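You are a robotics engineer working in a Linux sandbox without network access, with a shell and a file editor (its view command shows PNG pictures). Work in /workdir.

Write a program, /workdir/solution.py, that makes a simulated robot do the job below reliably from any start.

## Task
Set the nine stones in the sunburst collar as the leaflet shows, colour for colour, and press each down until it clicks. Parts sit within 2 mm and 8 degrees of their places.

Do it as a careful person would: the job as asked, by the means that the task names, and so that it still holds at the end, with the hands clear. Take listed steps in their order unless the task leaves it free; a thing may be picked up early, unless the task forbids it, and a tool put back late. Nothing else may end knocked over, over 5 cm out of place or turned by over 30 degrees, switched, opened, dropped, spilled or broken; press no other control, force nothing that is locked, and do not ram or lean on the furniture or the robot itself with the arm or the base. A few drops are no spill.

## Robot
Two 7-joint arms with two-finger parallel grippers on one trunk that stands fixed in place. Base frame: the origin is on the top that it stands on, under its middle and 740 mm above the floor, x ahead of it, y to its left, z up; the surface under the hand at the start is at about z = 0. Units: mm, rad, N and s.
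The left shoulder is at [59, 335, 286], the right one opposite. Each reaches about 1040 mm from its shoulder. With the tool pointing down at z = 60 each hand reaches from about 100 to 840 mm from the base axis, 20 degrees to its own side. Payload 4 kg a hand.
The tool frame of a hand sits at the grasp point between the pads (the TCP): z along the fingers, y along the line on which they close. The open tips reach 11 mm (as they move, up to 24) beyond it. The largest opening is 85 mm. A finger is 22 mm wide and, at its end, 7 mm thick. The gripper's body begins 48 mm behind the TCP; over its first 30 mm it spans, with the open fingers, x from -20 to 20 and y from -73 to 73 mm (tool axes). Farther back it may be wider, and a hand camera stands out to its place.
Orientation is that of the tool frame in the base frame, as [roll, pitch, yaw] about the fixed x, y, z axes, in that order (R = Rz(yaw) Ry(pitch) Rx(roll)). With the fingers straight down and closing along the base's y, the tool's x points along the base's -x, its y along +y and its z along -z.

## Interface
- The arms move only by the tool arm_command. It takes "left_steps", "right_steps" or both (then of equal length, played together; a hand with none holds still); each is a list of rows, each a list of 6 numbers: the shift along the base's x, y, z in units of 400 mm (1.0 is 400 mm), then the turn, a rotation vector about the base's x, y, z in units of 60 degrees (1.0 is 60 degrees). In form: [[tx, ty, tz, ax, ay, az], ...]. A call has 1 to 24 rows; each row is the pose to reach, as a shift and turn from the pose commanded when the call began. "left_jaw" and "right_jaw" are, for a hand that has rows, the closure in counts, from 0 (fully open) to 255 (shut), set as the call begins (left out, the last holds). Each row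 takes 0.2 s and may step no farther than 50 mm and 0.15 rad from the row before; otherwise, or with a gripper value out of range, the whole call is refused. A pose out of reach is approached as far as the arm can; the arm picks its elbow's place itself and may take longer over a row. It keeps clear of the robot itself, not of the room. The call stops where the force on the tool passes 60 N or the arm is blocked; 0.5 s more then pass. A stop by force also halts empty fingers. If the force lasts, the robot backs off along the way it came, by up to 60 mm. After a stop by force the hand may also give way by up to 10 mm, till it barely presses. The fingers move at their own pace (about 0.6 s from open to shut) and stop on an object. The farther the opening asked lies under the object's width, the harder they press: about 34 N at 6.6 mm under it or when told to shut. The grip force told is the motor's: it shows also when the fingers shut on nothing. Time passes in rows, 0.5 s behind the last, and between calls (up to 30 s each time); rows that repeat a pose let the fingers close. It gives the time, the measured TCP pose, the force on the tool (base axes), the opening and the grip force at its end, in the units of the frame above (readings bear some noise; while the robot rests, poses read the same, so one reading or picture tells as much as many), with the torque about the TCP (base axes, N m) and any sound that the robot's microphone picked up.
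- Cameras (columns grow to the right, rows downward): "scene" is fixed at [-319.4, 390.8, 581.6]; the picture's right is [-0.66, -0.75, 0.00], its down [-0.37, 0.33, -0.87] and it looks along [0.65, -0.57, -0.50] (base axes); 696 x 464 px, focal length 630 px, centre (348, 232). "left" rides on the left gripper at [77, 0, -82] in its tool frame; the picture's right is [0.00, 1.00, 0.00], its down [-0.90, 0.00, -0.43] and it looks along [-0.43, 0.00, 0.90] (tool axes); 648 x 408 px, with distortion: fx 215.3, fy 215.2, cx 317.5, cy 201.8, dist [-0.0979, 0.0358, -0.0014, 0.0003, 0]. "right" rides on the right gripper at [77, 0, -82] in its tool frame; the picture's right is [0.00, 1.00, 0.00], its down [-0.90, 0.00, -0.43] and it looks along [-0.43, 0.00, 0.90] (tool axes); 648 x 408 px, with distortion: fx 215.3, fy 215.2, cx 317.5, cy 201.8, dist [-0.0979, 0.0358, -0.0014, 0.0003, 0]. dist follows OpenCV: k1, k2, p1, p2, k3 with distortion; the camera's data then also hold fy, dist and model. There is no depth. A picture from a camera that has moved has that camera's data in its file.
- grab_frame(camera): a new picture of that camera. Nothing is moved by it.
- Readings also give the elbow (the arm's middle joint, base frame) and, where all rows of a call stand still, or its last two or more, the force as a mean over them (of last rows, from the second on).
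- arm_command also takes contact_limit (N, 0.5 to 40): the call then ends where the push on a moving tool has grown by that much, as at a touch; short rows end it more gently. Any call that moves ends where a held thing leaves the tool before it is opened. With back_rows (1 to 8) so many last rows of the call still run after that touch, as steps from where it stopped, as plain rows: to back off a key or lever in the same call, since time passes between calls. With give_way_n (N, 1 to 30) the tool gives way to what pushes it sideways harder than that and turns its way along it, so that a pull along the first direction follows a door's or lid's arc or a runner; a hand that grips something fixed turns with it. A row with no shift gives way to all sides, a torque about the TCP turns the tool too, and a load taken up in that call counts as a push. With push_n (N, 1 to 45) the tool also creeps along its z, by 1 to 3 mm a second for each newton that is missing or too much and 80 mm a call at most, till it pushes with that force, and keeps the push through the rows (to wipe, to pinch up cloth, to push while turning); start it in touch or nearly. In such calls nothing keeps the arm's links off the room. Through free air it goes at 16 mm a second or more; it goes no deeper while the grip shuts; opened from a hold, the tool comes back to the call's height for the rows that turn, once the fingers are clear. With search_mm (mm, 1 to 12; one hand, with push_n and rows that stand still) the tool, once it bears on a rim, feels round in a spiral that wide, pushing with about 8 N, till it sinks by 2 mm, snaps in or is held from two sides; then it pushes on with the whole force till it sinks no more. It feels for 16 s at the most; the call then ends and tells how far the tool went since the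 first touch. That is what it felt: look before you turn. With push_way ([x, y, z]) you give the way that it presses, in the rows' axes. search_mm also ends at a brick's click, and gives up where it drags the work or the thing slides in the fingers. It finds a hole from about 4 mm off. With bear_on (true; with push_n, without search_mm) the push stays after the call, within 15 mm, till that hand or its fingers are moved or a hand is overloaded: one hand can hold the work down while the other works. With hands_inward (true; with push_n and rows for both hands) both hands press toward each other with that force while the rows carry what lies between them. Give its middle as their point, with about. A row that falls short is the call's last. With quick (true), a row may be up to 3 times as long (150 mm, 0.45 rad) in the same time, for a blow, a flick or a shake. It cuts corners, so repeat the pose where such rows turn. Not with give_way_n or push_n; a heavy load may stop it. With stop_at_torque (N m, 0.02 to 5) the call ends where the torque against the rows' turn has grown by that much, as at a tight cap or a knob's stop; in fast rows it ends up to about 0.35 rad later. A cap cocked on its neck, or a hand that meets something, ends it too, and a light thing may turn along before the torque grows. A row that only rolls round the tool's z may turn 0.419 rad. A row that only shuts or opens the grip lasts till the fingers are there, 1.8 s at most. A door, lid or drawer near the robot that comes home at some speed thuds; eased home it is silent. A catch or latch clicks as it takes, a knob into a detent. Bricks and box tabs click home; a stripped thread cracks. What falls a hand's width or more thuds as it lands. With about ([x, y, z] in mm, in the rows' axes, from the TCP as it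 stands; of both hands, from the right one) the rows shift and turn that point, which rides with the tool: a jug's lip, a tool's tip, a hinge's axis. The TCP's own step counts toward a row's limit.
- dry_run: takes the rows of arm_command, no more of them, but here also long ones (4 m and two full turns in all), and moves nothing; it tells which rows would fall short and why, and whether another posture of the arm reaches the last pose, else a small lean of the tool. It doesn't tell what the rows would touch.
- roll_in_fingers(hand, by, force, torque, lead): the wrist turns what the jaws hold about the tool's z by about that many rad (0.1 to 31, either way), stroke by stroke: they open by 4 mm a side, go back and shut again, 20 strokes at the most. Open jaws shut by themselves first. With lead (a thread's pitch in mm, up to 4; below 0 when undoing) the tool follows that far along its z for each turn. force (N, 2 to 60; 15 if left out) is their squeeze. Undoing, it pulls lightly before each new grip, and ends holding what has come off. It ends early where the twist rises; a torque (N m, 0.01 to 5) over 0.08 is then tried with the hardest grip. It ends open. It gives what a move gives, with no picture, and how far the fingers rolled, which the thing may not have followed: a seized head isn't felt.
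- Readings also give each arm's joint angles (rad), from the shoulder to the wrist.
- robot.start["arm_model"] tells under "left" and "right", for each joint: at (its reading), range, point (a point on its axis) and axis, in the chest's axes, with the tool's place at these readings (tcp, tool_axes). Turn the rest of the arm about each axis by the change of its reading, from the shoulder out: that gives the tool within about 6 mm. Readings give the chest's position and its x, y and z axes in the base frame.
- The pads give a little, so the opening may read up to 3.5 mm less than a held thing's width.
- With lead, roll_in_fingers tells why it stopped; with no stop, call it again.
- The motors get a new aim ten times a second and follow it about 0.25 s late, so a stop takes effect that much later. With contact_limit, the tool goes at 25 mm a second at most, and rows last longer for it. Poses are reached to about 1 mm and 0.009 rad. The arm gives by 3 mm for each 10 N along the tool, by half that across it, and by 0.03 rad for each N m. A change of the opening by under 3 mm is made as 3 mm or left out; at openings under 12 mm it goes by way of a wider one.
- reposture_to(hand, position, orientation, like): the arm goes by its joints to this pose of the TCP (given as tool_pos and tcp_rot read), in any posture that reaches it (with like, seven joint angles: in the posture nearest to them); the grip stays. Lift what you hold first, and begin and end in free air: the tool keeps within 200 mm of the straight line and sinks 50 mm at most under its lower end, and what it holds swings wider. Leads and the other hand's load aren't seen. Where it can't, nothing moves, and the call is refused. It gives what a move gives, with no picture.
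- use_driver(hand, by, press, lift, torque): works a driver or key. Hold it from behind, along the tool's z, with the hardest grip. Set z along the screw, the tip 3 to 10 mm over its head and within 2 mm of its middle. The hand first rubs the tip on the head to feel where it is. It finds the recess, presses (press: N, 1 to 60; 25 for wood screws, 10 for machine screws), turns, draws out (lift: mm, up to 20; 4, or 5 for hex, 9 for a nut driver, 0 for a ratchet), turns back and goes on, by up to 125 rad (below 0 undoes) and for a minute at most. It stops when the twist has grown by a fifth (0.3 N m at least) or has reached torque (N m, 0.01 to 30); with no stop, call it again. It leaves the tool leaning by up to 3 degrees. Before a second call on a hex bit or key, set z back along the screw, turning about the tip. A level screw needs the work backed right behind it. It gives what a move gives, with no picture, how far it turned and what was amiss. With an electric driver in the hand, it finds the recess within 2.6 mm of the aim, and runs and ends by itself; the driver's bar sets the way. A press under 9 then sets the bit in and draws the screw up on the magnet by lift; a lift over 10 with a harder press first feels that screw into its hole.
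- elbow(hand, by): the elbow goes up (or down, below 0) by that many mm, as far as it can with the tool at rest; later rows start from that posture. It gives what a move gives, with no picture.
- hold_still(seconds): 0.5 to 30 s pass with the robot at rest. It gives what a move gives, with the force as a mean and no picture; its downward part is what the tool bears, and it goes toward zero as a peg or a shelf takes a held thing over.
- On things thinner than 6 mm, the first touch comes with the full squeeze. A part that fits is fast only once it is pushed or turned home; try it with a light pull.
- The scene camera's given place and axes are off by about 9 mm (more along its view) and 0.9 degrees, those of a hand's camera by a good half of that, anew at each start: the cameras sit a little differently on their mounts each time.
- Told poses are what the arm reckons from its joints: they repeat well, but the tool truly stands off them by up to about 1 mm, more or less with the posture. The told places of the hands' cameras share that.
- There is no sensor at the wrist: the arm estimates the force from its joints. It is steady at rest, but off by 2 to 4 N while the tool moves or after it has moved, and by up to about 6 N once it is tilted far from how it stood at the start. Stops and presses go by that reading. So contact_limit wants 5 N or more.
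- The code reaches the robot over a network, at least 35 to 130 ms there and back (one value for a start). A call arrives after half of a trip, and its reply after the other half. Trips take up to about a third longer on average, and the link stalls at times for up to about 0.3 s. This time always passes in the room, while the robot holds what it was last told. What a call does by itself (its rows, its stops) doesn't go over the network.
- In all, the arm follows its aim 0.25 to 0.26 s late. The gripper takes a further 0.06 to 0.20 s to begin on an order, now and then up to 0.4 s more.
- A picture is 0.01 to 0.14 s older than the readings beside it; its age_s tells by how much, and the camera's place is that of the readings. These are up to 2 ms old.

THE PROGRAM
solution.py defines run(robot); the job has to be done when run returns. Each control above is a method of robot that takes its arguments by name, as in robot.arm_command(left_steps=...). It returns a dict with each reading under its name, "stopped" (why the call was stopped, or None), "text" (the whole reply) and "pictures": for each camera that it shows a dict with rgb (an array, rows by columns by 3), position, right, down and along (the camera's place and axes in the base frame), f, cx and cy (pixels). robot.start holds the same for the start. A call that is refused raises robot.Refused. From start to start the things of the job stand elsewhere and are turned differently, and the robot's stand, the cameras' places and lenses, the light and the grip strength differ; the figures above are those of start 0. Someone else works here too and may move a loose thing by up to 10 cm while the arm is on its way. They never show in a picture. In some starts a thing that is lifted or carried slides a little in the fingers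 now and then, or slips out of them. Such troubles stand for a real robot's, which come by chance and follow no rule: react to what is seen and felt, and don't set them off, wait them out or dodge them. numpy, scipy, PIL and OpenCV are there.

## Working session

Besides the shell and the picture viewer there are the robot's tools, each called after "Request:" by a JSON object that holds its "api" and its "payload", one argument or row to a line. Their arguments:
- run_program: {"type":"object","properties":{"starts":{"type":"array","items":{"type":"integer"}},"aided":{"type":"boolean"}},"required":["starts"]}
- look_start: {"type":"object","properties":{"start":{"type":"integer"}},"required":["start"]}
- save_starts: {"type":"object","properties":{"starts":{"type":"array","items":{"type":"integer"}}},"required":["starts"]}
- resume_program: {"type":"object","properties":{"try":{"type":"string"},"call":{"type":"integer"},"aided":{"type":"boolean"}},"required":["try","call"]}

Start 0 reads:
t: 0.0
left_tool_pos: [418.4, 189.7, 274.9]
left_tcp_rot: [-3.14, 0.002, 3.14]
left_contact_force: [0.0, 0.0, 0.0]
left_wrist_torque: [0.0, 0.0, 0.0]
left_gripper_width: 85.0
left_grip_force: 0.1
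left_joint angles: [-0.157, 0.284, -0.677, 1.702, 0.188, 1.218, 2.578]
left_elbow: [171.9, 354.9, 691.0]
right_tool_pos: [429.2, -166.8, 295.6]
right_tcp_rot: [3.14, 0.0, -3.142]
right_contact_force: [0.0, 0.0, 0.0]
right_wrist_torque: [0.0, 0.0, 0.0]
right_gripper_width: 85.0
right_grip_force: 0.1
right_joint angles: [-0.164, 0.34, -0.792, 1.593, 0.248, 1.311, 2.478]
right_elbow: [193.0, -358.9, 683.9]
chest position: [0.0, 0.0, 285.7]
chest axes: [[1.0, 0.0, 0.0], [0.0, 1.0, 0.0], [0.0, 0.0, 1.0]]
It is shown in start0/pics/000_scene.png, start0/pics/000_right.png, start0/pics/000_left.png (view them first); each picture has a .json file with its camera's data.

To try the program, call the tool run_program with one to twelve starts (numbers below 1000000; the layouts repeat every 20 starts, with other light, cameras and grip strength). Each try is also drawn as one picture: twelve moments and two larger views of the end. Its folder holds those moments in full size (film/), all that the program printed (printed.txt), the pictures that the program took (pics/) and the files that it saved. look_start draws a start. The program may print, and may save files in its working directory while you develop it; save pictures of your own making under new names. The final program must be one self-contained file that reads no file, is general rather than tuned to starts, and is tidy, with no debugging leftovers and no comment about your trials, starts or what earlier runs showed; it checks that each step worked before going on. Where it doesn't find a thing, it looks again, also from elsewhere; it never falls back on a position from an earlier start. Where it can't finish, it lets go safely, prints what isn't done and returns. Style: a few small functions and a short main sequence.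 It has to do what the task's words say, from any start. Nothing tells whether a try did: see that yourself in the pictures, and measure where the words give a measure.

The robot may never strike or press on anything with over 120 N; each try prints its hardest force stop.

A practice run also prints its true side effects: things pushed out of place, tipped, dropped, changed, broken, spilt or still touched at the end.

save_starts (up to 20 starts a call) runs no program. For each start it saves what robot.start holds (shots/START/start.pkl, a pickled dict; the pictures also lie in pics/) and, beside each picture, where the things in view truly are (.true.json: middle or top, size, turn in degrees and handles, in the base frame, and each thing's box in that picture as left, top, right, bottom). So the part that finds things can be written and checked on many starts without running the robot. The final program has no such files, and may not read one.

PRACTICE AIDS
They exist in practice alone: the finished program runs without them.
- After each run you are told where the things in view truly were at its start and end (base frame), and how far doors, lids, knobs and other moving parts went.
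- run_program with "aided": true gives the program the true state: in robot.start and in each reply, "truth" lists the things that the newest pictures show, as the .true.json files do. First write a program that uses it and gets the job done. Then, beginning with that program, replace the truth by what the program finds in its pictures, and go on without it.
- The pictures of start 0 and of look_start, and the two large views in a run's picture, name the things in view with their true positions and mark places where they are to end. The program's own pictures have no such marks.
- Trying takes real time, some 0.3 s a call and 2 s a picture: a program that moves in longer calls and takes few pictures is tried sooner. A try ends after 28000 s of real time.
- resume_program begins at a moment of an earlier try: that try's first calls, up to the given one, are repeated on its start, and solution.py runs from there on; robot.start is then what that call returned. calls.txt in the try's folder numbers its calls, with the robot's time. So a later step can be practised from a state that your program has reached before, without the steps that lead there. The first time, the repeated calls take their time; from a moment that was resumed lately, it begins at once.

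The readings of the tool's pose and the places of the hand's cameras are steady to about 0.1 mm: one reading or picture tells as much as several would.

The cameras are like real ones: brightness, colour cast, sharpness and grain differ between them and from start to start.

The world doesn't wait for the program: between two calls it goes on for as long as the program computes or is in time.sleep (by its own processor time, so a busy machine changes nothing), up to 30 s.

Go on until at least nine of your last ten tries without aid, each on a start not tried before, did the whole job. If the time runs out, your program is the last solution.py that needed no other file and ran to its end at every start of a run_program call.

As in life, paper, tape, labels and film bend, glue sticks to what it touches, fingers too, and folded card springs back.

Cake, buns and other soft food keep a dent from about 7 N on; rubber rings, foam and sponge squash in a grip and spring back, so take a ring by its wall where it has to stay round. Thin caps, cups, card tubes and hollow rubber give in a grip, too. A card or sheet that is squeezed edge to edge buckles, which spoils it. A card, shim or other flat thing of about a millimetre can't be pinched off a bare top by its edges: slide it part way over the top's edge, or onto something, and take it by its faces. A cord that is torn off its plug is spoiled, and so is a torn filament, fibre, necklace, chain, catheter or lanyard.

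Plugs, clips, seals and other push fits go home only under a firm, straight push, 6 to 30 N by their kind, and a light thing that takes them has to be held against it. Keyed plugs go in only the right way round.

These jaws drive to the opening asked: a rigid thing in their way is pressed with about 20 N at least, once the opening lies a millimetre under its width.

```bash
cd /workdir; ls -laR . | head -50; cat start0/pics/*.json
```

```text
.:
total 16
drwxr-xr-x  4 agent agent 4096 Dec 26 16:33 .
drwxr-xr-x 22 root  root  4096 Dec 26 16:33 ..
drwxr-xr-x  2 agent agent 4096 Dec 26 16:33 pics
drwxr-xr-x  3 agent agent 4096 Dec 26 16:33 start0

./pics:
total 8
drwxr-xr-x 2 agent agent 4096 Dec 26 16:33 .
drwxr-xr-x 4 agent agent 4096 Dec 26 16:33 ..

./start0:
total 12
drwxr-xr-x 3 agent agent 4096 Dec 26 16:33 .
drwxr-xr-x 4 agent agent 4096 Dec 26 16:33 ..
drwxr-xr-x 2 agent agent 4096 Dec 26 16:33 pics

./start0/pics:
total 1224
drwxr-xr-x 2 agent agent   4096 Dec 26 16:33 .
drwxr-xr-x 3 agent agent   4096 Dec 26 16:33 ..
-rw-r--r-- 1 agent agent    273 Jan  1  1970 000_left.json
-rw-r--r-- 1 agent agent 343901 Jan  1  1970 000_left.png
-rw-r--r-- 1 agent agent    272 Jan  1  1970 000_right.json
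-rw-r--r-- 1 agent agent 417560 Jan  1  1970 000_right.png
-rw-r--r-- 1 agent agent    197 Jan  1  1970 000_scene.json
-rw-r--r-- 1 agent agent 467553 Jan  1  1970 000_scene.png
{"position": [341.6, 189.7, 356.2], "right": [0.0015, 1.0, -0.0012], "down": [0.9025, -0.0009, 0.4308], "along": [0.4308, -0.0017, -0.9025], "f": 215.3, "cx": 317.5, "cy": 201.8, "fy": 215.2, "dist": [-0.0979, 0.0358, -0.0014, 0.0003, 0], "model": "radial", "age_s": 0.038}{"position": [351.7, -166.8, 378.2], "right": [0.0001, 1.0, 0.0014], "down": [0.9034, -0.0006, 0.4289], "along": [0.4289, 0.0012, -0.9034], "f": 215.3, "cx": 317.5, "cy": 201.8, "fy": 215.2, "dist": [-0.0979, 0.0358, -0.0014, 0.0003, 0], "model": "radial", "age_s": 0.047}{"position": [-319.4, 390.8, 581.6], "right": [-0.6598, -0.7515, 0.0], "down": [-0.3741, 0.3284, -0.8673], "along": [0.6518, -0.5722, -0.4978], "f": 629.9, "cx": 348.0, "cy": 232.0, "age_s": 0.087}
```

View /workdir/start0/pics/000_scene.png

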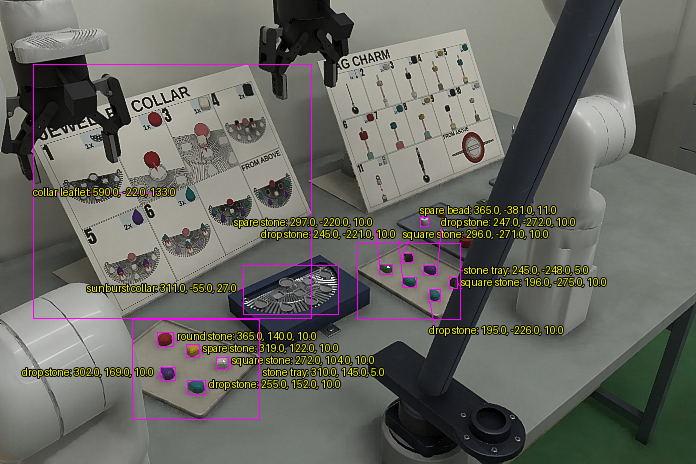

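View /workdir/start0/pics/000_right.png

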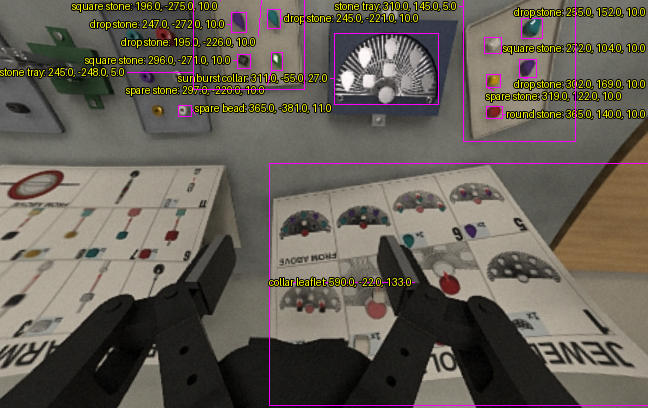

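View /workdir/start0/pics/000_left.png

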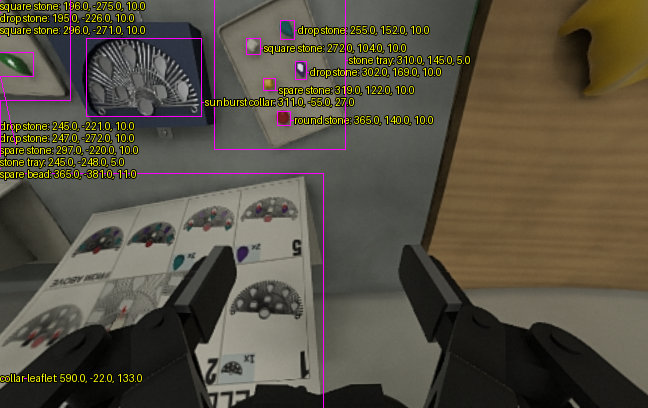

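Request:
{"api": "save_starts", "payload": {
  "starts": [0,1,2,3,4,5,6,7,8,9,10,11,12,13,14,15,16,17,18,19]
}}

```text
shots/0: start.pkl, pics/000_scene.true.json, pics/000_right.true.json, pics/000_left.true.json
shots/1: start.pkl, pics/000_scene.true.json, pics/000_right.true.json, pics/000_left.true.json
shots/2: start.pkl, pics/000_scene.true.json, pics/000_right.true.json, pics/000_left.true.json
shots/3: start.pkl, pics/000_scene.true.json, pics/000_right.true.json, pics/000_left.true.json
shots/4: start.pkl, pics/000_scene.true.json, pics/000_right.true.json, pics/000_left.true.json
shots/5: start.pkl, pics/000_scene.true.json, pics/000_right.true.json, pics/000_left.true.json
shots/6: start.pkl, pics/000_scene.true.json, pics/000_right.true.json, pics/000_left.true.json
shots/7: start.pkl, pics/000_scene.true.json, pics/000_right.true.json, pics/000_left.true.json
shots/8: start.pkl, pics/000_scene.true.json, pics/000_right.true.json, pics/000_left.true.json
shots/9: start.pkl, pics/000_scene.true.json, pics/000_right.true.json, pics/000_left.true.json
shots/10: start.pkl, pics/000_scene.true.json, pics/000_right.true.json, pics/000_left.true.json
shots/11: start.pkl, pics/000_scene.true.json, pics/000_right.true.json, pics/000_left.true.json
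shots/12: start.pkl, pics/000_scene.true.json, pics/000_right.true.json, pics/000_left.true.json
shots/13: start.pkl, pics/000_scene.true.json, pics/000_right.true.json, pics/000_left.true.json
shots/14: start.pkl, pics/000_scene.true.json, pics/000_right.true.json, pics/000_left.true.json
shots/15: start.pkl, pics/000_scene.true.json, pics/000_right.true.json, pics/000_left.true.json
shots/16: start.pkl, pics/000_scene.true.json, pics/000_right.true.json, pics/000_left.true.json
shots/17: start.pkl, pics/000_scene.true.json, pics/000_right.true.json, pics/000_left.true.json
shots/18: start.pkl, pics/000_scene.true.json, pics/000_right.true.json, pics/000_left.true.json
shots/19: start.pkl, pics/000_scene.true.json, pics/000_right.true.json, pics/000_left.true.json
```

Request:
{"api": "look_start", "payload": {
  "start": 1
}}

```text
t: 0.0
left_tool_pos: [496.9, 447.7, 320.8]
left_tcp_rot: [3.141, 0.0, 3.14]
left_contact_force: [0.0, 0.0, 0.0]
left_wrist_torque: [0.0, 0.0, 0.0]
left_gripper_width: 85.1
left_grip_force: 0.3
left_joint angles: [0.428, 0.496, 1.138, 1.417, -0.449, 1.506, -2.45]
left_elbow: [251.0, 252.9, 653.0]
right_tool_pos: [375.9, 3.9, 299.9]
right_tcp_rot: [-3.141, 0.0, 3.14]
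right_contact_force: [0.0, 0.0, 0.0]
right_wrist_torque: [0.0, 0.0, 0.0]
right_gripper_width: 85.1
right_grip_force: 0.1
right_joint angles: [0.81, 0.372, 0.0, 1.417, 0.0, 1.353, 2.332]
right_elbow: [169.0, -223.1, 677.8]
chest position: [0.2, 0.2, 285.8]
chest axes: [[1.0, 0.0, 0.0], [0.0, 1.0, 0.0], [0.0, 0.0, 1.0]]
pictures: runs/002_start1/pics/000_scene.png, runs/002_start1/pics/000_right.png, runs/002_start1/pics/000_left.png
```

```bash
cd /workdir; ls -R shots/0 runs; cat shots/0/pics/*.true.json; nproc; free -g; python3 -c "
import pickle,cv2,scipy,numpy,sys
print(cv2.__version__,scipy.__version__,numpy.__version__,sys.version)
d=pickle.load(open('shots/0/start.pkl','rb'))
for k,v in d.items():
    if k=='pictures':
        for c,p in v.items(): print(c,{a:(b if a!='rgb' else b.shape) for a,b in p.items()})
    else: print(k,v)
"; pip list 2>/dev/null
```

```text
runs:
002_start1

runs/002_start1:
pics

runs/002_start1/pics:
000_left.json
000_left.png
000_right.json
000_right.png
000_scene.json
000_scene.png

shots/0:
pics
start.pkl

shots/0/pics:
000_left.json
000_left.png
000_left.true.json
000_right.json
000_right.png
000_right.true.json
000_scene.json
000_scene.png
000_scene.true.json
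{"time_s": 0.0, "things": [{"name": "round stone", "centre": [365.0, 140.0, 10.0], "size": [20.0, 20.0, 12.0], "yaw": -96.0, "tilt": 0, "foot_top_z": [4.0, 16.0], "box": [277, 111, 290, 125]}, {"name": "square stone", "centre": [296.0, -271.0, 10.0], "size": [14.0, 14.0, 12.0], "yaw": -115.0, "tilt": 0, "foot_top_z": [4.0, 16.0], "box": [-65, 43, -21, 67]}, {"name": "square stone", "centre": [272.0, 104.0, 10.0], "size": [14.0, 14.0, 12.0], "yaw": -39.0, "tilt": 0, "foot_top_z": [4.0, 16.0], "box": [246, 38, 260, 54]}, {"name": "square stone", "centre": [196.0, -275.0, 10.0], "size": [14.0, 14.0, 12.0], "yaw": -79.0, "tilt": 0, "foot_top_z": [4.0, 16.0], "box": [-324, -182, -189, -99]}, {"name": "drop stone", "centre": [195.0, -226.0, 10.0], "size": [16.0, 22.0, 12.0], "yaw": -104.0, "tilt": 0, "foot_top_z": [4.0, 16.0], "box": [-187, -143, -90, -64]}, {"name": "drop stone", "centre": [302.0, 169.0, 10.0], "size": [16.0, 22.0, 12.0], "yaw": -73.0, "tilt": 0, "foot_top_z": [4.0, 16.0], "box": [295, 61, 306, 79]}, {"name": "drop stone", "centre": [245.0, -221.0, 10.0], "size": [16.0, 22.0, 12.0], "yaw": -59.0, "tilt": 0, "foot_top_z": [4.0, 16.0], "box": [-69, -22, -8, 20]}, {"name": "drop stone", "centre": [247.0, -272.0, 10.0], "size": [16.0, 22.0, 12.0], "yaw": -64.0, "tilt": 0, "foot_top_z": [4.0, 16.0], "box": [-155, -40, -74, 10]}, {"name": "drop stone", "centre": [255.0, 152.0, 10.0], "size": [16.0, 22.0, 12.0], "yaw": -48.0, "tilt": 0, "foot_top_z": [4.0, 16.0], "box": [280, 20, 294, 39]}, {"name": "spare stone", "centre": [319.0, 122.0, 10.0], "size": [14.0, 14.0, 12.0], "yaw": -84.0, "tilt": 0, "foot_top_z": [4.0, 16.0], "box": [263, 78, 275, 90]}, {"name": "stone tray", "centre": [310.0, 145.0, 5.0], "size": [125.0, 175.0, 9.0], "yaw": -69.0, "tilt": 0, "foot_top_z":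 [0.0, 9.0], "box": [214, -15, 345, 149]}, {"name": "collar leaflet", "centre": [590.0, -22.0, 133.0], "size": [420.0, 193.0, 265.0], "yaw": -80.0, "tilt": 0, "foot_top_z": [0.0, 265.0], "box": [-263, 173, 323, 581]}, {"name": "sunburst collar", "centre": [311.0, -55.0, 27.0], "size": [159.0, 91.0, 6.0], "yaw": -90.0, "tilt": 0, "foot_top_z": [24.0, 30.0], "box": [86, 38, 201, 116]}, {"name": "spare stone", "centre": [297.0, -220.0, 10.0], "size": [16.0, 22.0, 12.0], "yaw": -68.0, "tilt": 0, "foot_top_z": [4.0, 16.0], "box": [-3, 52, 33, 76]}, {"name": "stone tray", "centre": [245.0, -248.0, 5.0], "size": [125.0, 175.0, 9.0], "yaw": -88.0, "tilt": 0, "foot_top_z": [0.0, 9.0], "box": [-577, -367, 70, 100]}, {"name": "spare bead", "centre": [365.0, -381.0, 11.0], "size": [15.0, 15.0, 13.0], "yaw": -90.0, "tilt": 0, "foot_top_z": [4.0, 17.0], "box": [-137, 99, -82, 118]}]}{"time_s": 0.0, "things": [{"name": "round stone", "centre": [365.0, 140.0, 10.0], "size": [20.0, 20.0, 12.0], "yaw": -96.0, "tilt": 0, "foot_top_z": [4.0, 16.0], "box": [486, 106, 502, 118]}, {"name": "square stone", "centre": [296.0, -271.0, 10.0], "size": [14.0, 14.0, 12.0], "yaw": -115.0, "tilt": 0, "foot_top_z": [4.0, 16.0], "box": [237, 54, 250, 68]}, {"name": "square stone", "centre": [272.0, 104.0, 10.0], "size": [14.0, 14.0, 12.0], "yaw": -39.0, "tilt": 0, "foot_top_z": [4.0, 16.0], "box": [484, 37, 501, 53]}, {"name": "square stone", "centre": [196.0, -275.0, 10.0], "size": [14.0, 14.0, 12.0], "yaw": -79.0, "tilt": 0, "foot_top_z": [4.0, 16.0], "box": [224, -38, 239, -18]}, {"name": "drop stone", "centre": [195.0, -226.0, 10.0], "size": [16.0, 22.0, 12.0], "yaw": -104.0, "tilt": 0, "foot_top_z": [4.0, 16.0], "box": [262, -42, 275, -14]}, {"name": "drop stone", "centre": [302.0, 169.0, 10.0], "size":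 [16.0, 22.0, 12.0], "yaw": -73.0, "tilt": 0, "foot_top_z": [4.0, 16.0], "box": [519, 59, 536, 77]}, {"name": "drop stone", "centre": [245.0, -221.0, 10.0], "size": [16.0, 22.0, 12.0], "yaw": -59.0, "tilt": 0, "foot_top_z": [4.0, 16.0], "box": [267, 9, 280, 28]}, {"name": "drop stone", "centre": [247.0, -272.0, 10.0], "size": [16.0, 22.0, 12.0], "yaw": -64.0, "tilt": 0, "foot_top_z": [4.0, 16.0], "box": [231, 12, 246, 32]}, {"name": "drop stone", "centre": [255.0, 152.0, 10.0], "size": [16.0, 22.0, 12.0], "yaw": -48.0, "tilt": 0, "foot_top_z": [4.0, 16.0], "box": [521, 18, 542, 38]}, {"name": "spare stone", "centre": [319.0, 122.0, 10.0], "size": [14.0, 14.0, 12.0], "yaw": -84.0, "tilt": 0, "foot_top_z": [4.0, 16.0], "box": [486, 74, 500, 87]}, {"name": "stone tray", "centre": [310.0, 145.0, 5.0], "size": [125.0, 175.0, 9.0], "yaw": -69.0, "tilt": 0, "foot_top_z": [0.0, 9.0], "box": [463, -27, 575, 141]}, {"name": "collar leaflet", "centre": [590.0, -22.0, 133.0], "size": [420.0, 193.0, 265.0], "yaw": -80.0, "tilt": 0, "foot_top_z": [0.0, 265.0], "box": [269, 163, 683, 405]}, {"name": "sunburst collar", "centre": [311.0, -55.0, 27.0], "size": [159.0, 91.0, 6.0], "yaw": -90.0, "tilt": 0, "foot_top_z": [24.0, 30.0], "box": [334, 33, 438, 104]}, {"name": "spare stone", "centre": [297.0, -220.0, 10.0], "size": [16.0, 22.0, 12.0], "yaw": -68.0, "tilt": 0, "foot_top_z": [4.0, 16.0], "box": [271, 52, 282, 70]}, {"name": "stone tray", "centre": [245.0, -248.0, 5.0], "size": [125.0, 175.0, 9.0], "yaw": -88.0, "tilt": 0, "foot_top_z": [0.0, 9.0], "box": [193, -79, 304, 89]}, {"name": "spare bead", "centre": [365.0, -381.0, 11.0], "size": [15.0, 15.0, 13.0], "yaw": -90.0, "tilt": 0, "foot_top_z": [4.0, 17.0], "box": [178, 105, 191, 116]}]}{"time_s": 0.0, "things": [{"name": "round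 stone", "centre": [365.0, 140.0, 10.0], "size": [20.0, 20.0, 12.0], "yaw": -96.0, "tilt": 0, "foot_top_z": [4.0, 16.0], "box": [157, 332, 173, 346]}, {"name": "square stone", "centre": [296.0, -271.0, 10.0], "size": [14.0, 14.0, 12.0], "yaw": -115.0, "tilt": 0, "foot_top_z": [4.0, 16.0], "box": [403, 253, 413, 262]}, {"name": "square stone", "centre": [272.0, 104.0, 10.0], "size": [14.0, 14.0, 12.0], "yaw": -39.0, "tilt": 0, "foot_top_z": [4.0, 16.0], "box": [216, 357, 228, 369]}, {"name": "square stone", "centre": [196.0, -275.0, 10.0], "size": [14.0, 14.0, 12.0], "yaw": -79.0, "tilt": 0, "foot_top_z": [4.0, 16.0], "box": [449, 277, 457, 288]}, {"name": "drop stone", "centre": [195.0, -226.0, 10.0], "size": [16.0, 22.0, 12.0], "yaw": -104.0, "tilt": 0, "foot_top_z": [4.0, 16.0], "box": [429, 289, 440, 301]}, {"name": "drop stone", "centre": [302.0, 169.0, 10.0], "size": [16.0, 22.0, 12.0], "yaw": -73.0, "tilt": 0, "foot_top_z": [4.0, 16.0], "box": [160, 367, 175, 380]}, {"name": "drop stone", "centre": [245.0, -221.0, 10.0], "size": [16.0, 22.0, 12.0], "yaw": -59.0, "tilt": 0, "foot_top_z": [4.0, 16.0], "box": [402, 277, 416, 287]}, {"name": "drop stone", "centre": [247.0, -272.0, 10.0], "size": [16.0, 22.0, 12.0], "yaw": -64.0, "tilt": 0, "foot_top_z": [4.0, 16.0], "box": [423, 265, 437, 275]}, {"name": "drop stone", "centre": [255.0, 152.0, 10.0], "size": [16.0, 22.0, 12.0], "yaw": -48.0, "tilt": 0, "foot_top_z": [4.0, 16.0], "box": [187, 380, 205, 394]}, {"name": "spare stone", "centre": [319.0, 122.0, 10.0], "size": [14.0, 14.0, 12.0], "yaw": -84.0, "tilt": 0, "foot_top_z": [4.0, 16.0], "box": [186, 344, 199, 357]}, {"name": "stone tray", "centre": [310.0, 145.0, 5.0], "size": [125.0, 175.0, 9.0], "yaw": -69.0, "tilt": 0, "foot_top_z": [0.0, 9.0], "box": [132, 319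, 259, 419]}, {"name": "collar leaflet", "centre": [590.0, -22.0, 133.0], "size": [420.0, 193.0, 265.0], "yaw": -80.0, "tilt": 0, "foot_top_z": [0.0, 265.0], "box": [33, 64, 311, 318]}, {"name": "sunburst collar", "centre": [311.0, -55.0, 27.0], "size": [159.0, 91.0, 6.0], "yaw": -90.0, "tilt": 0, "foot_top_z": [24.0, 30.0], "box": [243, 265, 338, 314]}, {"name": "spare stone", "centre": [297.0, -220.0, 10.0], "size": [16.0, 22.0, 12.0], "yaw": -68.0, "tilt": 0, "foot_top_z": [4.0, 16.0], "box": [379, 264, 392, 274]}, {"name": "stone tray", "centre": [245.0, -248.0, 5.0], "size": [125.0, 175.0, 9.0], "yaw": -88.0, "tilt": 0, "foot_top_z": [0.0, 9.0], "box": [357, 243, 460, 319]}, {"name": "spare bead", "centre": [365.0, -381.0, 11.0], "size": [15.0, 15.0, 13.0], "yaw": -90.0, "tilt": 0, "foot_top_z": [4.0, 17.0], "box": [420, 217, 428, 226]}]}2
               total        used        free      shared  buff/cache   available
Mem:               3           0           3           0           0           3
Swap:              0           0           0
4.12.0 1.16.1 2.3.5 3.13.15 (main, Aug  5 2026, 12:25:43) [GCC 15.3.0]
stopped None
text t: 0.0
left_tool_pos: [418.4, 189.7, 274.9]
left_tcp_rot: [-3.14, 0.002, 3.14]
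left_contact_force: [0.0, 0.0, 0.0]
left_wrist_torque: [0.0, 0.0, 0.0]
left_gripper_width: 85.0
left_grip_force: 0.1
left_joint angles: [-0.157, 0.284, -0.677, 1.702, 0.188, 1.218, 2.578]
left_elbow: [171.9, 354.9, 691.0]
right_tool_pos: [429.2, -166.8, 295.6]
right_tcp_rot: [3.14, 0.0, -3.142]
right_contact_force: [0.0, 0.0, 0.0]
right_wrist_torque: [0.0, 0.0, 0.0]
right_gripper_width: 85.0
right_grip_force: 0.1
right_joint angles: [-0.164, 0.34, -0.792, 1.593, 0.248, 1.311, 2.478]
right_elbow: [193.0, -358.9, 683.9]
chest position: [0.0, 0.0, 285.7]
chest axes: [[1.0, 0.0, 0.0], [0.0, 1.0, 0.0], [0.0, 0.0, 1.0]]
t 0.0
left_tool_pos [418.4, 189.7, 274.9]
left_tcp_rot [-3.14, 0.002, 3.14]
left_contact_force [0.0, 0.0, 0.0]
left_wrist_torque [0.0, 0.0, 0.0]
left_gripper_width 85.0
left_grip_force 0.1
left_joint angles [-0.157, 0.284, -0.677, 1.702, 0.188, 1.218, 2.578]
left_elbow [171.9, 354.9, 691.0]
right_tool_pos [429.2, -166.8, 295.6]
right_tcp_rot [3.14, 0.0, -3.142]
right_contact_force [0.0, 0.0, 0.0]
right_wrist_torque [0.0, 0.0, 0.0]
right_gripper_width 85.0
right_grip_force 0.1
right_joint angles [-0.164, 0.34, -0.792, 1.593, 0.248, 1.311, 2.478]
right_elbow [193.0, -358.9, 683.9]
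chest position [0.0, 0.0, 285.7]
chest axes [[1.0, 0.0, 0.0], [0.0, 1.0, 0.0], [0.0, 0.0, 1.0]]
scene {'position': array([-319.4,  390.8,  581.6]), 'right': array([-0.6598, -0.7515,  0.    ]), 'down': array([-0.3741,  0.3284, -0.8673]), 'along': array([ 0.6518, -0.5722, -0.4978]), 'f': 629.9, 'cx': 348.0, 'cy': 232.0, 'age_s': 0.087, 'rgb': (464, 696, 3)}
right {'position': array([ 351.7, -166.8,  378.2]), 'right': array([1.0e-04, 1.0e+00, 1.4e-03]), 'down': array([ 9.034e-01, -6.000e-04,  4.289e-01]), 'along': array([ 0.4289,  0.0012, -0.9034]), 'f': 215.3, 'cx': 317.5, 'cy': 201.8, 'fy': 215.2, 'dist': array([-0.0979,  0.0358, -0.0014,  0.0003,  0.    ]), 'model': 'radial', 'age_s': 0.047, 'rgb': (408, 648, 3)}
left {'position': array([341.6, 189.7, 356.2]), 'right': array([ 0.0015,  1.    , -0.0012]), 'down': array([ 9.025e-01, -9.000e-04,  4.308e-01]), 'along': array([ 0.4308, -0.0017, -0.9025]), 'f': 215.3, 'cx': 317.5, 'cy': 201.8, 'fy': 215.2, 'dist': array([-0.0979,  0.0358, -0.0014,  0.0003,  0.    ]), 'model': 'radial', 'age_s': 0.038, 'rgb': (408, 648, 3)}
arm_model {'left': {'at': [-0.15638, 0.28449, -0.67789, 1.70187, 0.18832, 1.21894, 2.57698], 'range': [[-3.05433, 3.05433], [-2.19911, 2.19911], [-3.05433, 3.05433], [0.03491, 2.53073], [-3.05433, 3.05433], [-2.04204, 2.04204], [-3.05433, 3.05433]], 'point': [[60.0, 330.0, -128.3], [59.2, 335.3, 0.0], [116.5, 350.8, 202.0], [171.8, 354.5, 405.0], [334.0, 243.9, 334.8], [417.9, 190.3, 298.6], [418.2, 189.9, 131.1]], 'axis': [[0.0, 0.0, -1.0], [-0.1558, 0.9878, 0.0], [0.2772, 0.0437, 0.9598], [0.4732, 0.8632, -0.176], [0.7928, -0.5044, -0.3421], [0.5367, 0.8438, -0.0001], [0.0022, -0.0015, -1.0]], 'slides': [False, False, False, False, False, False, False], 'tcp': [418.5, 189.7, -10.9], 'tool_axes': [[-1.0, 0.002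, -0.0022], [0.002, 1.0, -0.0015], [0.0022, -0.0015, -1.0]]}, 'right': {'at': [-0.16424, 0.34034, -0.79151, 1.59331, 0.24749, 1.31144, 2.47872], 'range': [[-3.05433, 3.05433], [-2.19911, 2.19911], [-3.05433, 3.05433], [0.03491, 2.53073], [-3.05433, 3.05433], [-2.04204, 2.04204], [-3.05433, 3.05433]], 'point': [[60.0, -330.0, -128.3], [59.1, -335.3, 0.0], [127.4, -353.1, 198.3], [193.2, -359.4, 398.2], [348.6, -230.4, 346.4], [429.2, -167.3, 319.3], [429.1, -167.0, 151.8]], 'axis': [[0.0, 0.0, 1.0], [0.1635, 0.9865, 0.0], [-0.3293, 0.0546, -0.9426], [-0.5467, 0.803, 0.2375], [-0.7622, -0.5946, 0.2558], [-0.6149, 0.7886, 0.0007], [-0.0001, -0.001, 1.0]], 'slides': [False, False, False, False, False, False, False], 'tcp': [429.1, -166.8, 9.8], 'tool_axes': [[-1.0, 0.0005, -0.0001], [0.0005, 1.0, 0.001], [0.0001, 0.001, -1.0]]}}
```

View /workdir/runs/002_start1/pics/000_scene.png

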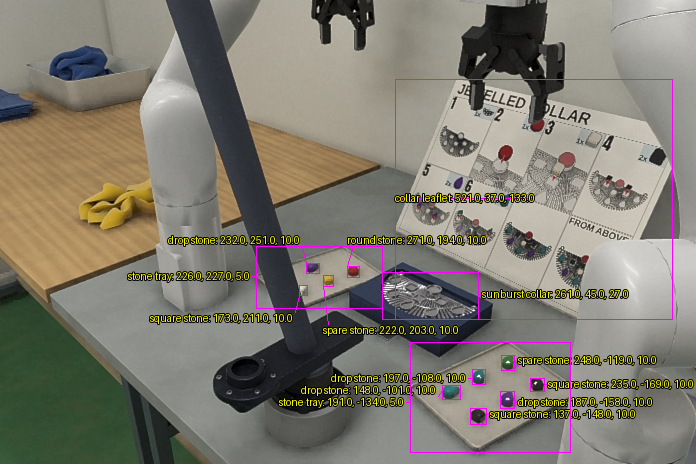

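```bash
cd /workdir; mkdir -p v; cat > ov.py <<'E'
import json,cv2,numpy as np,pickle
ims=[]
for s in range(20):
    th={}
    for c in ['scene','left','right']:
        for t in json.load(open(f'shots/{s}/pics/000_{c}.true.json'))['things']:
            th[(t['name'],tuple(t['centre']))]=t
    d=pickle.load(open(f'shots/{s}/start.pkl','rb'))
    print(s,'L',d['left_tool_pos'],'R',d['right_tool_pos'],'scene',d['pictures']['scene']['position'], d['pictures']['left']['f'], d['pictures']['right']['f'])
    print('   ',[(t['name'][:10],*map(int,t['centre'][:2]),int(t['yaw'])) for k,t in sorted(th.items()) if 'stone' not in t['name'] or 'tray' in t['name']], sum(t['name'].endswith('stone') for t in th.values()))
    im=cv2.imread(f'shots/{s}/pics/000_scene.png'); cv2.putText(im,str(s),(10,30),0,1,(0,0,255),2); ims.append(im)
for k in range(0,20,6):
    L=ims[k:k+6]
    while len(L)<6: L.append(ims[0]*0)
    cv2.imwrite(f'v/ov{k//6}.jpg',np.vstack([np.hstack(L[i:i+2]) for i in (0,2,4)]))
E
python3 ov.py
```

```text
0 L [418.4, 189.7, 274.9] R [429.2, -166.8, 295.6] scene [-319.4  390.8  581.6] 215.3 215.3
    [('collar lea', 590, -22, -80), ('spare bead', 365, -381, -90), ('stone tray', 245, -248, -88), ('stone tray', 310, 145, -69), ('sunburst c', 311, -55, -90)] 11
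1 L [496.9, 447.7, 320.8] R [375.9, 3.9, 299.9] scene [-374.3 -452.   539.7] 215.3 215.3
    [('collar lea', 521, 37, -94), ('spare bead', 315, -281, -90), ('stone tray', 191, -134, -102), ('stone tray', 226, 227, -100), ('sunburst c', 261, 45, -90)] 11
2 L [433.7, 153.5, 285.8] R [478.9, -256.8, 284.4] scene [-117.6 -406.1  808.8] 215.3 215.3
    [('collar lea', 572, 38, -94), ('ribbed bea', 315, -381, -90), ('spare bead', 365, -381, -90), ('stone tray', 317, 159, -102), ('stone tray', 328, -247, -79)] 11
3 L [463.4, 285.0, 272.8] R [438.7, -139.2, 334.2] scene [-168.2 -345.8  769.9] 215.3 215.3
    [('collar lea', 590, 90, -99), ('spare bead', 365, -331, -90), ('stone tray', 307, 182, -80), ('stone tray', 355, -207, -89), ('sunburst c', 311, -5, -90)] 11
4 L [438.1, 138.5, 265.3] R [432.0, -157.7, 341.0] scene [-13.7 400.7 840.5] 215.3 215.3
    [('collar lea', 521, 60, -91), ('spare bead', 315, -381, -90), ('stone tray', 245, -245, -84), ('stone tray', 275, 152, -90), ('sunburst c', 261, -55, -90)] 11
5 L [395.7, 234.7, 324.7] R [440.5, -131.9, 339.5] scene [-178.9 -426.6  742.7] 215.3 215.3
    [('collar lea', 604, 41, -90), ('spare bead', 365, -331, -90), ('stone tray', 230, 185, -80), ('stone tray', 361, -179, -86), ('sunburst c', 311, -5, -90)] 11
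6 L [393.1, 238.4, 291.7] R [451.2, -88.4, 294.5] scene [ 174.5 -616.8  659.1] 215.3 215.3
    [('collar lea', 580, -42, -87), ('spare bead', 365, -331, -90), ('stone tray', 310, 214, -76), ('stone tray', 314, -189, -91), ('sunburst c', 311, -5, -90)] 11
7 L [443.6, 118.8, 259.0] R [480.3, -254.4, 321.9] scene [-300.5  528.1  467.8] 215.3 215.3
    [('charm leaf', 509, -540, -90), ('collar lea', 498, -91, -90), ('spare bead', 315, -381, -90), ('stone tray', 183, 117, -89), ('sunburst c', 261, -55, -90)] 11
8 L [487.4, 240.1, 276.6] R [432.0, -157.9, 331.7] scene [-119.4 -150.5 1276.4] 215.3 215.3
    [('collar lea', 540, 56, -93), ('spare bead', 315, -331, -90), ('stone tray', 255, -178, -87), ('stone tray', 309, 166, -94), ('sunburst c', 261, -5, -90)] 11
9 L [466.9, 278.3, 335.7] R [427.5, -168.8, 332.7] scene [-316.4 -410.2  739.6] 215.3 215.3
    [('collar lea', 511, -75, -94), ('spare bead', 315, -381, -90), ('stone tray', 200, -221, -93), ('stone tray', 260, 167, -115), ('sunburst c', 261, -55, -90)] 11
10 L [452.9, 361.4, 258.9] R [376.1, 0.2, 333.7] scene [  56.8 -688.8  354.4] 215.3 215.3
    [('collar lea', 565, 25, -80), ('spare bead', 365, -281, -90), ('stone tray', 261, 269, -78), ('stone tray', 323, -142, -88), ('sunburst c', 311, 45, -90)] 11
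11 L [427.9, 167.9, 301.2] R [418.1, -191.6, 341.2] scene [ -36.3 -114.2  950.9] 215.3 215.3
    [('collar lea', 546, 50, -93), ('spare bead', 365, -331, -90), ('stone tray', 233, 163, -58), ('stone tray', 329, -192, -83), ('sunburst c', 311, -5, -90)] 11
12 L [442.3, 126.6, 301.6] R [472.0, -269.3, 259.6] scene [-359.1  368.3  632.2] 215.3 215.3
    [('charm leaf', 459, -540, -90), ('collar lea', 475, -62, -86), ('ribbed bea', 215, -381, -90), ('ring bead', 265, -429, -90), ('spare bead', 265, -381, -90), ('stone tray', 242, -251, -93)] 10
13 L [447.0, 544.6, 284.7] R [376.2, 4.0, 288.7] scene [ -60.3  206.4 1079.8] 215.3 215.3
    [('collar lea', 493, 118, -89), ('spare bead', 315, -281, -90), ('stone tray', 151, -133, -87), ('stone tray', 257, 280, -79), ('sunburst c', 261, 45, -90)] 11
14 L [382.2, 255.7, 354.9] R [439.3, -134.1, 292.9] scene [ 92.4 138.7 942.1] 215.3 215.3
    [('collar lea', 586, 63, -84), ('ribbed bea', 315, -331, -90), ('spare bead', 365, -331, -90), ('stone tray', 281, -187, -89), ('sunburst c', 311, -5, -90)] 11
15 L [504.3, 202.9, 294.7] R [440.4, -131.0, 266.4] scene [ -8.7 419.  809.8] 215.3 215.3
    [('collar lea', 571, -35, -100), ('ribbed bea', 315, -331, -90), ('ring bead', 365, -379, -90), ('spare bead', 365, -331, -90), ('stone tray', 303, -190, -87), ('sunburst c', 311, -5, -90)] 10
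16 L [465.6, 281.4, 284.0] R [430.1, -163.3, 297.8] scene [  84.3 -725.1  407.2] 215.3 215.3
    [('collar lea', 533, -15, -91), ('ribbed bea', 315, -331, -90), ('spare bead', 365, -331, -90), ('stone tray', 275, 173, -95), ('stone tray', 323, -179, -87), ('sunburst c', 311, -5, -90)] 10
17 L [462.6, 284.9, 315.2] R [440.1, -134.3, 343.0] scene [-180.6 -352.   816.6] 215.3 215.3
    [('collar lea', 574, 59, -101), ('ribbed bea', 315, -331, -90), ('spare bead', 365, -331, -90), ('stone tray', 335, -204, -92), ('sunburst c', 311, -5, -90)] 11
18 L [400.5, 227.0, 281.4] R [448.2, -101.6, 311.8] scene [ 133.5 -768.3  388.9] 215.3 215.3
    [('collar lea', 584, 53, -88), ('spare bead', 365, -331, -90), ('stone tray', 234, -198, -84), ('stone tray', 341, 203, -95), ('sunburst c', 311, -5, -90)] 11
19 L [367.1, 276.8, 361.1] R [366.4, -85.1, 326.4] scene [-271.7 -310.4  749.2] 215.3 215.3
    [('collar lea', 585, 79, -102), ('spare bead', 365, -331, -90), ('stone tray', 267, 208, -100), ('stone tray', 322, -205, -97), ('sunburst c', 311, -5, -90)] 11
```

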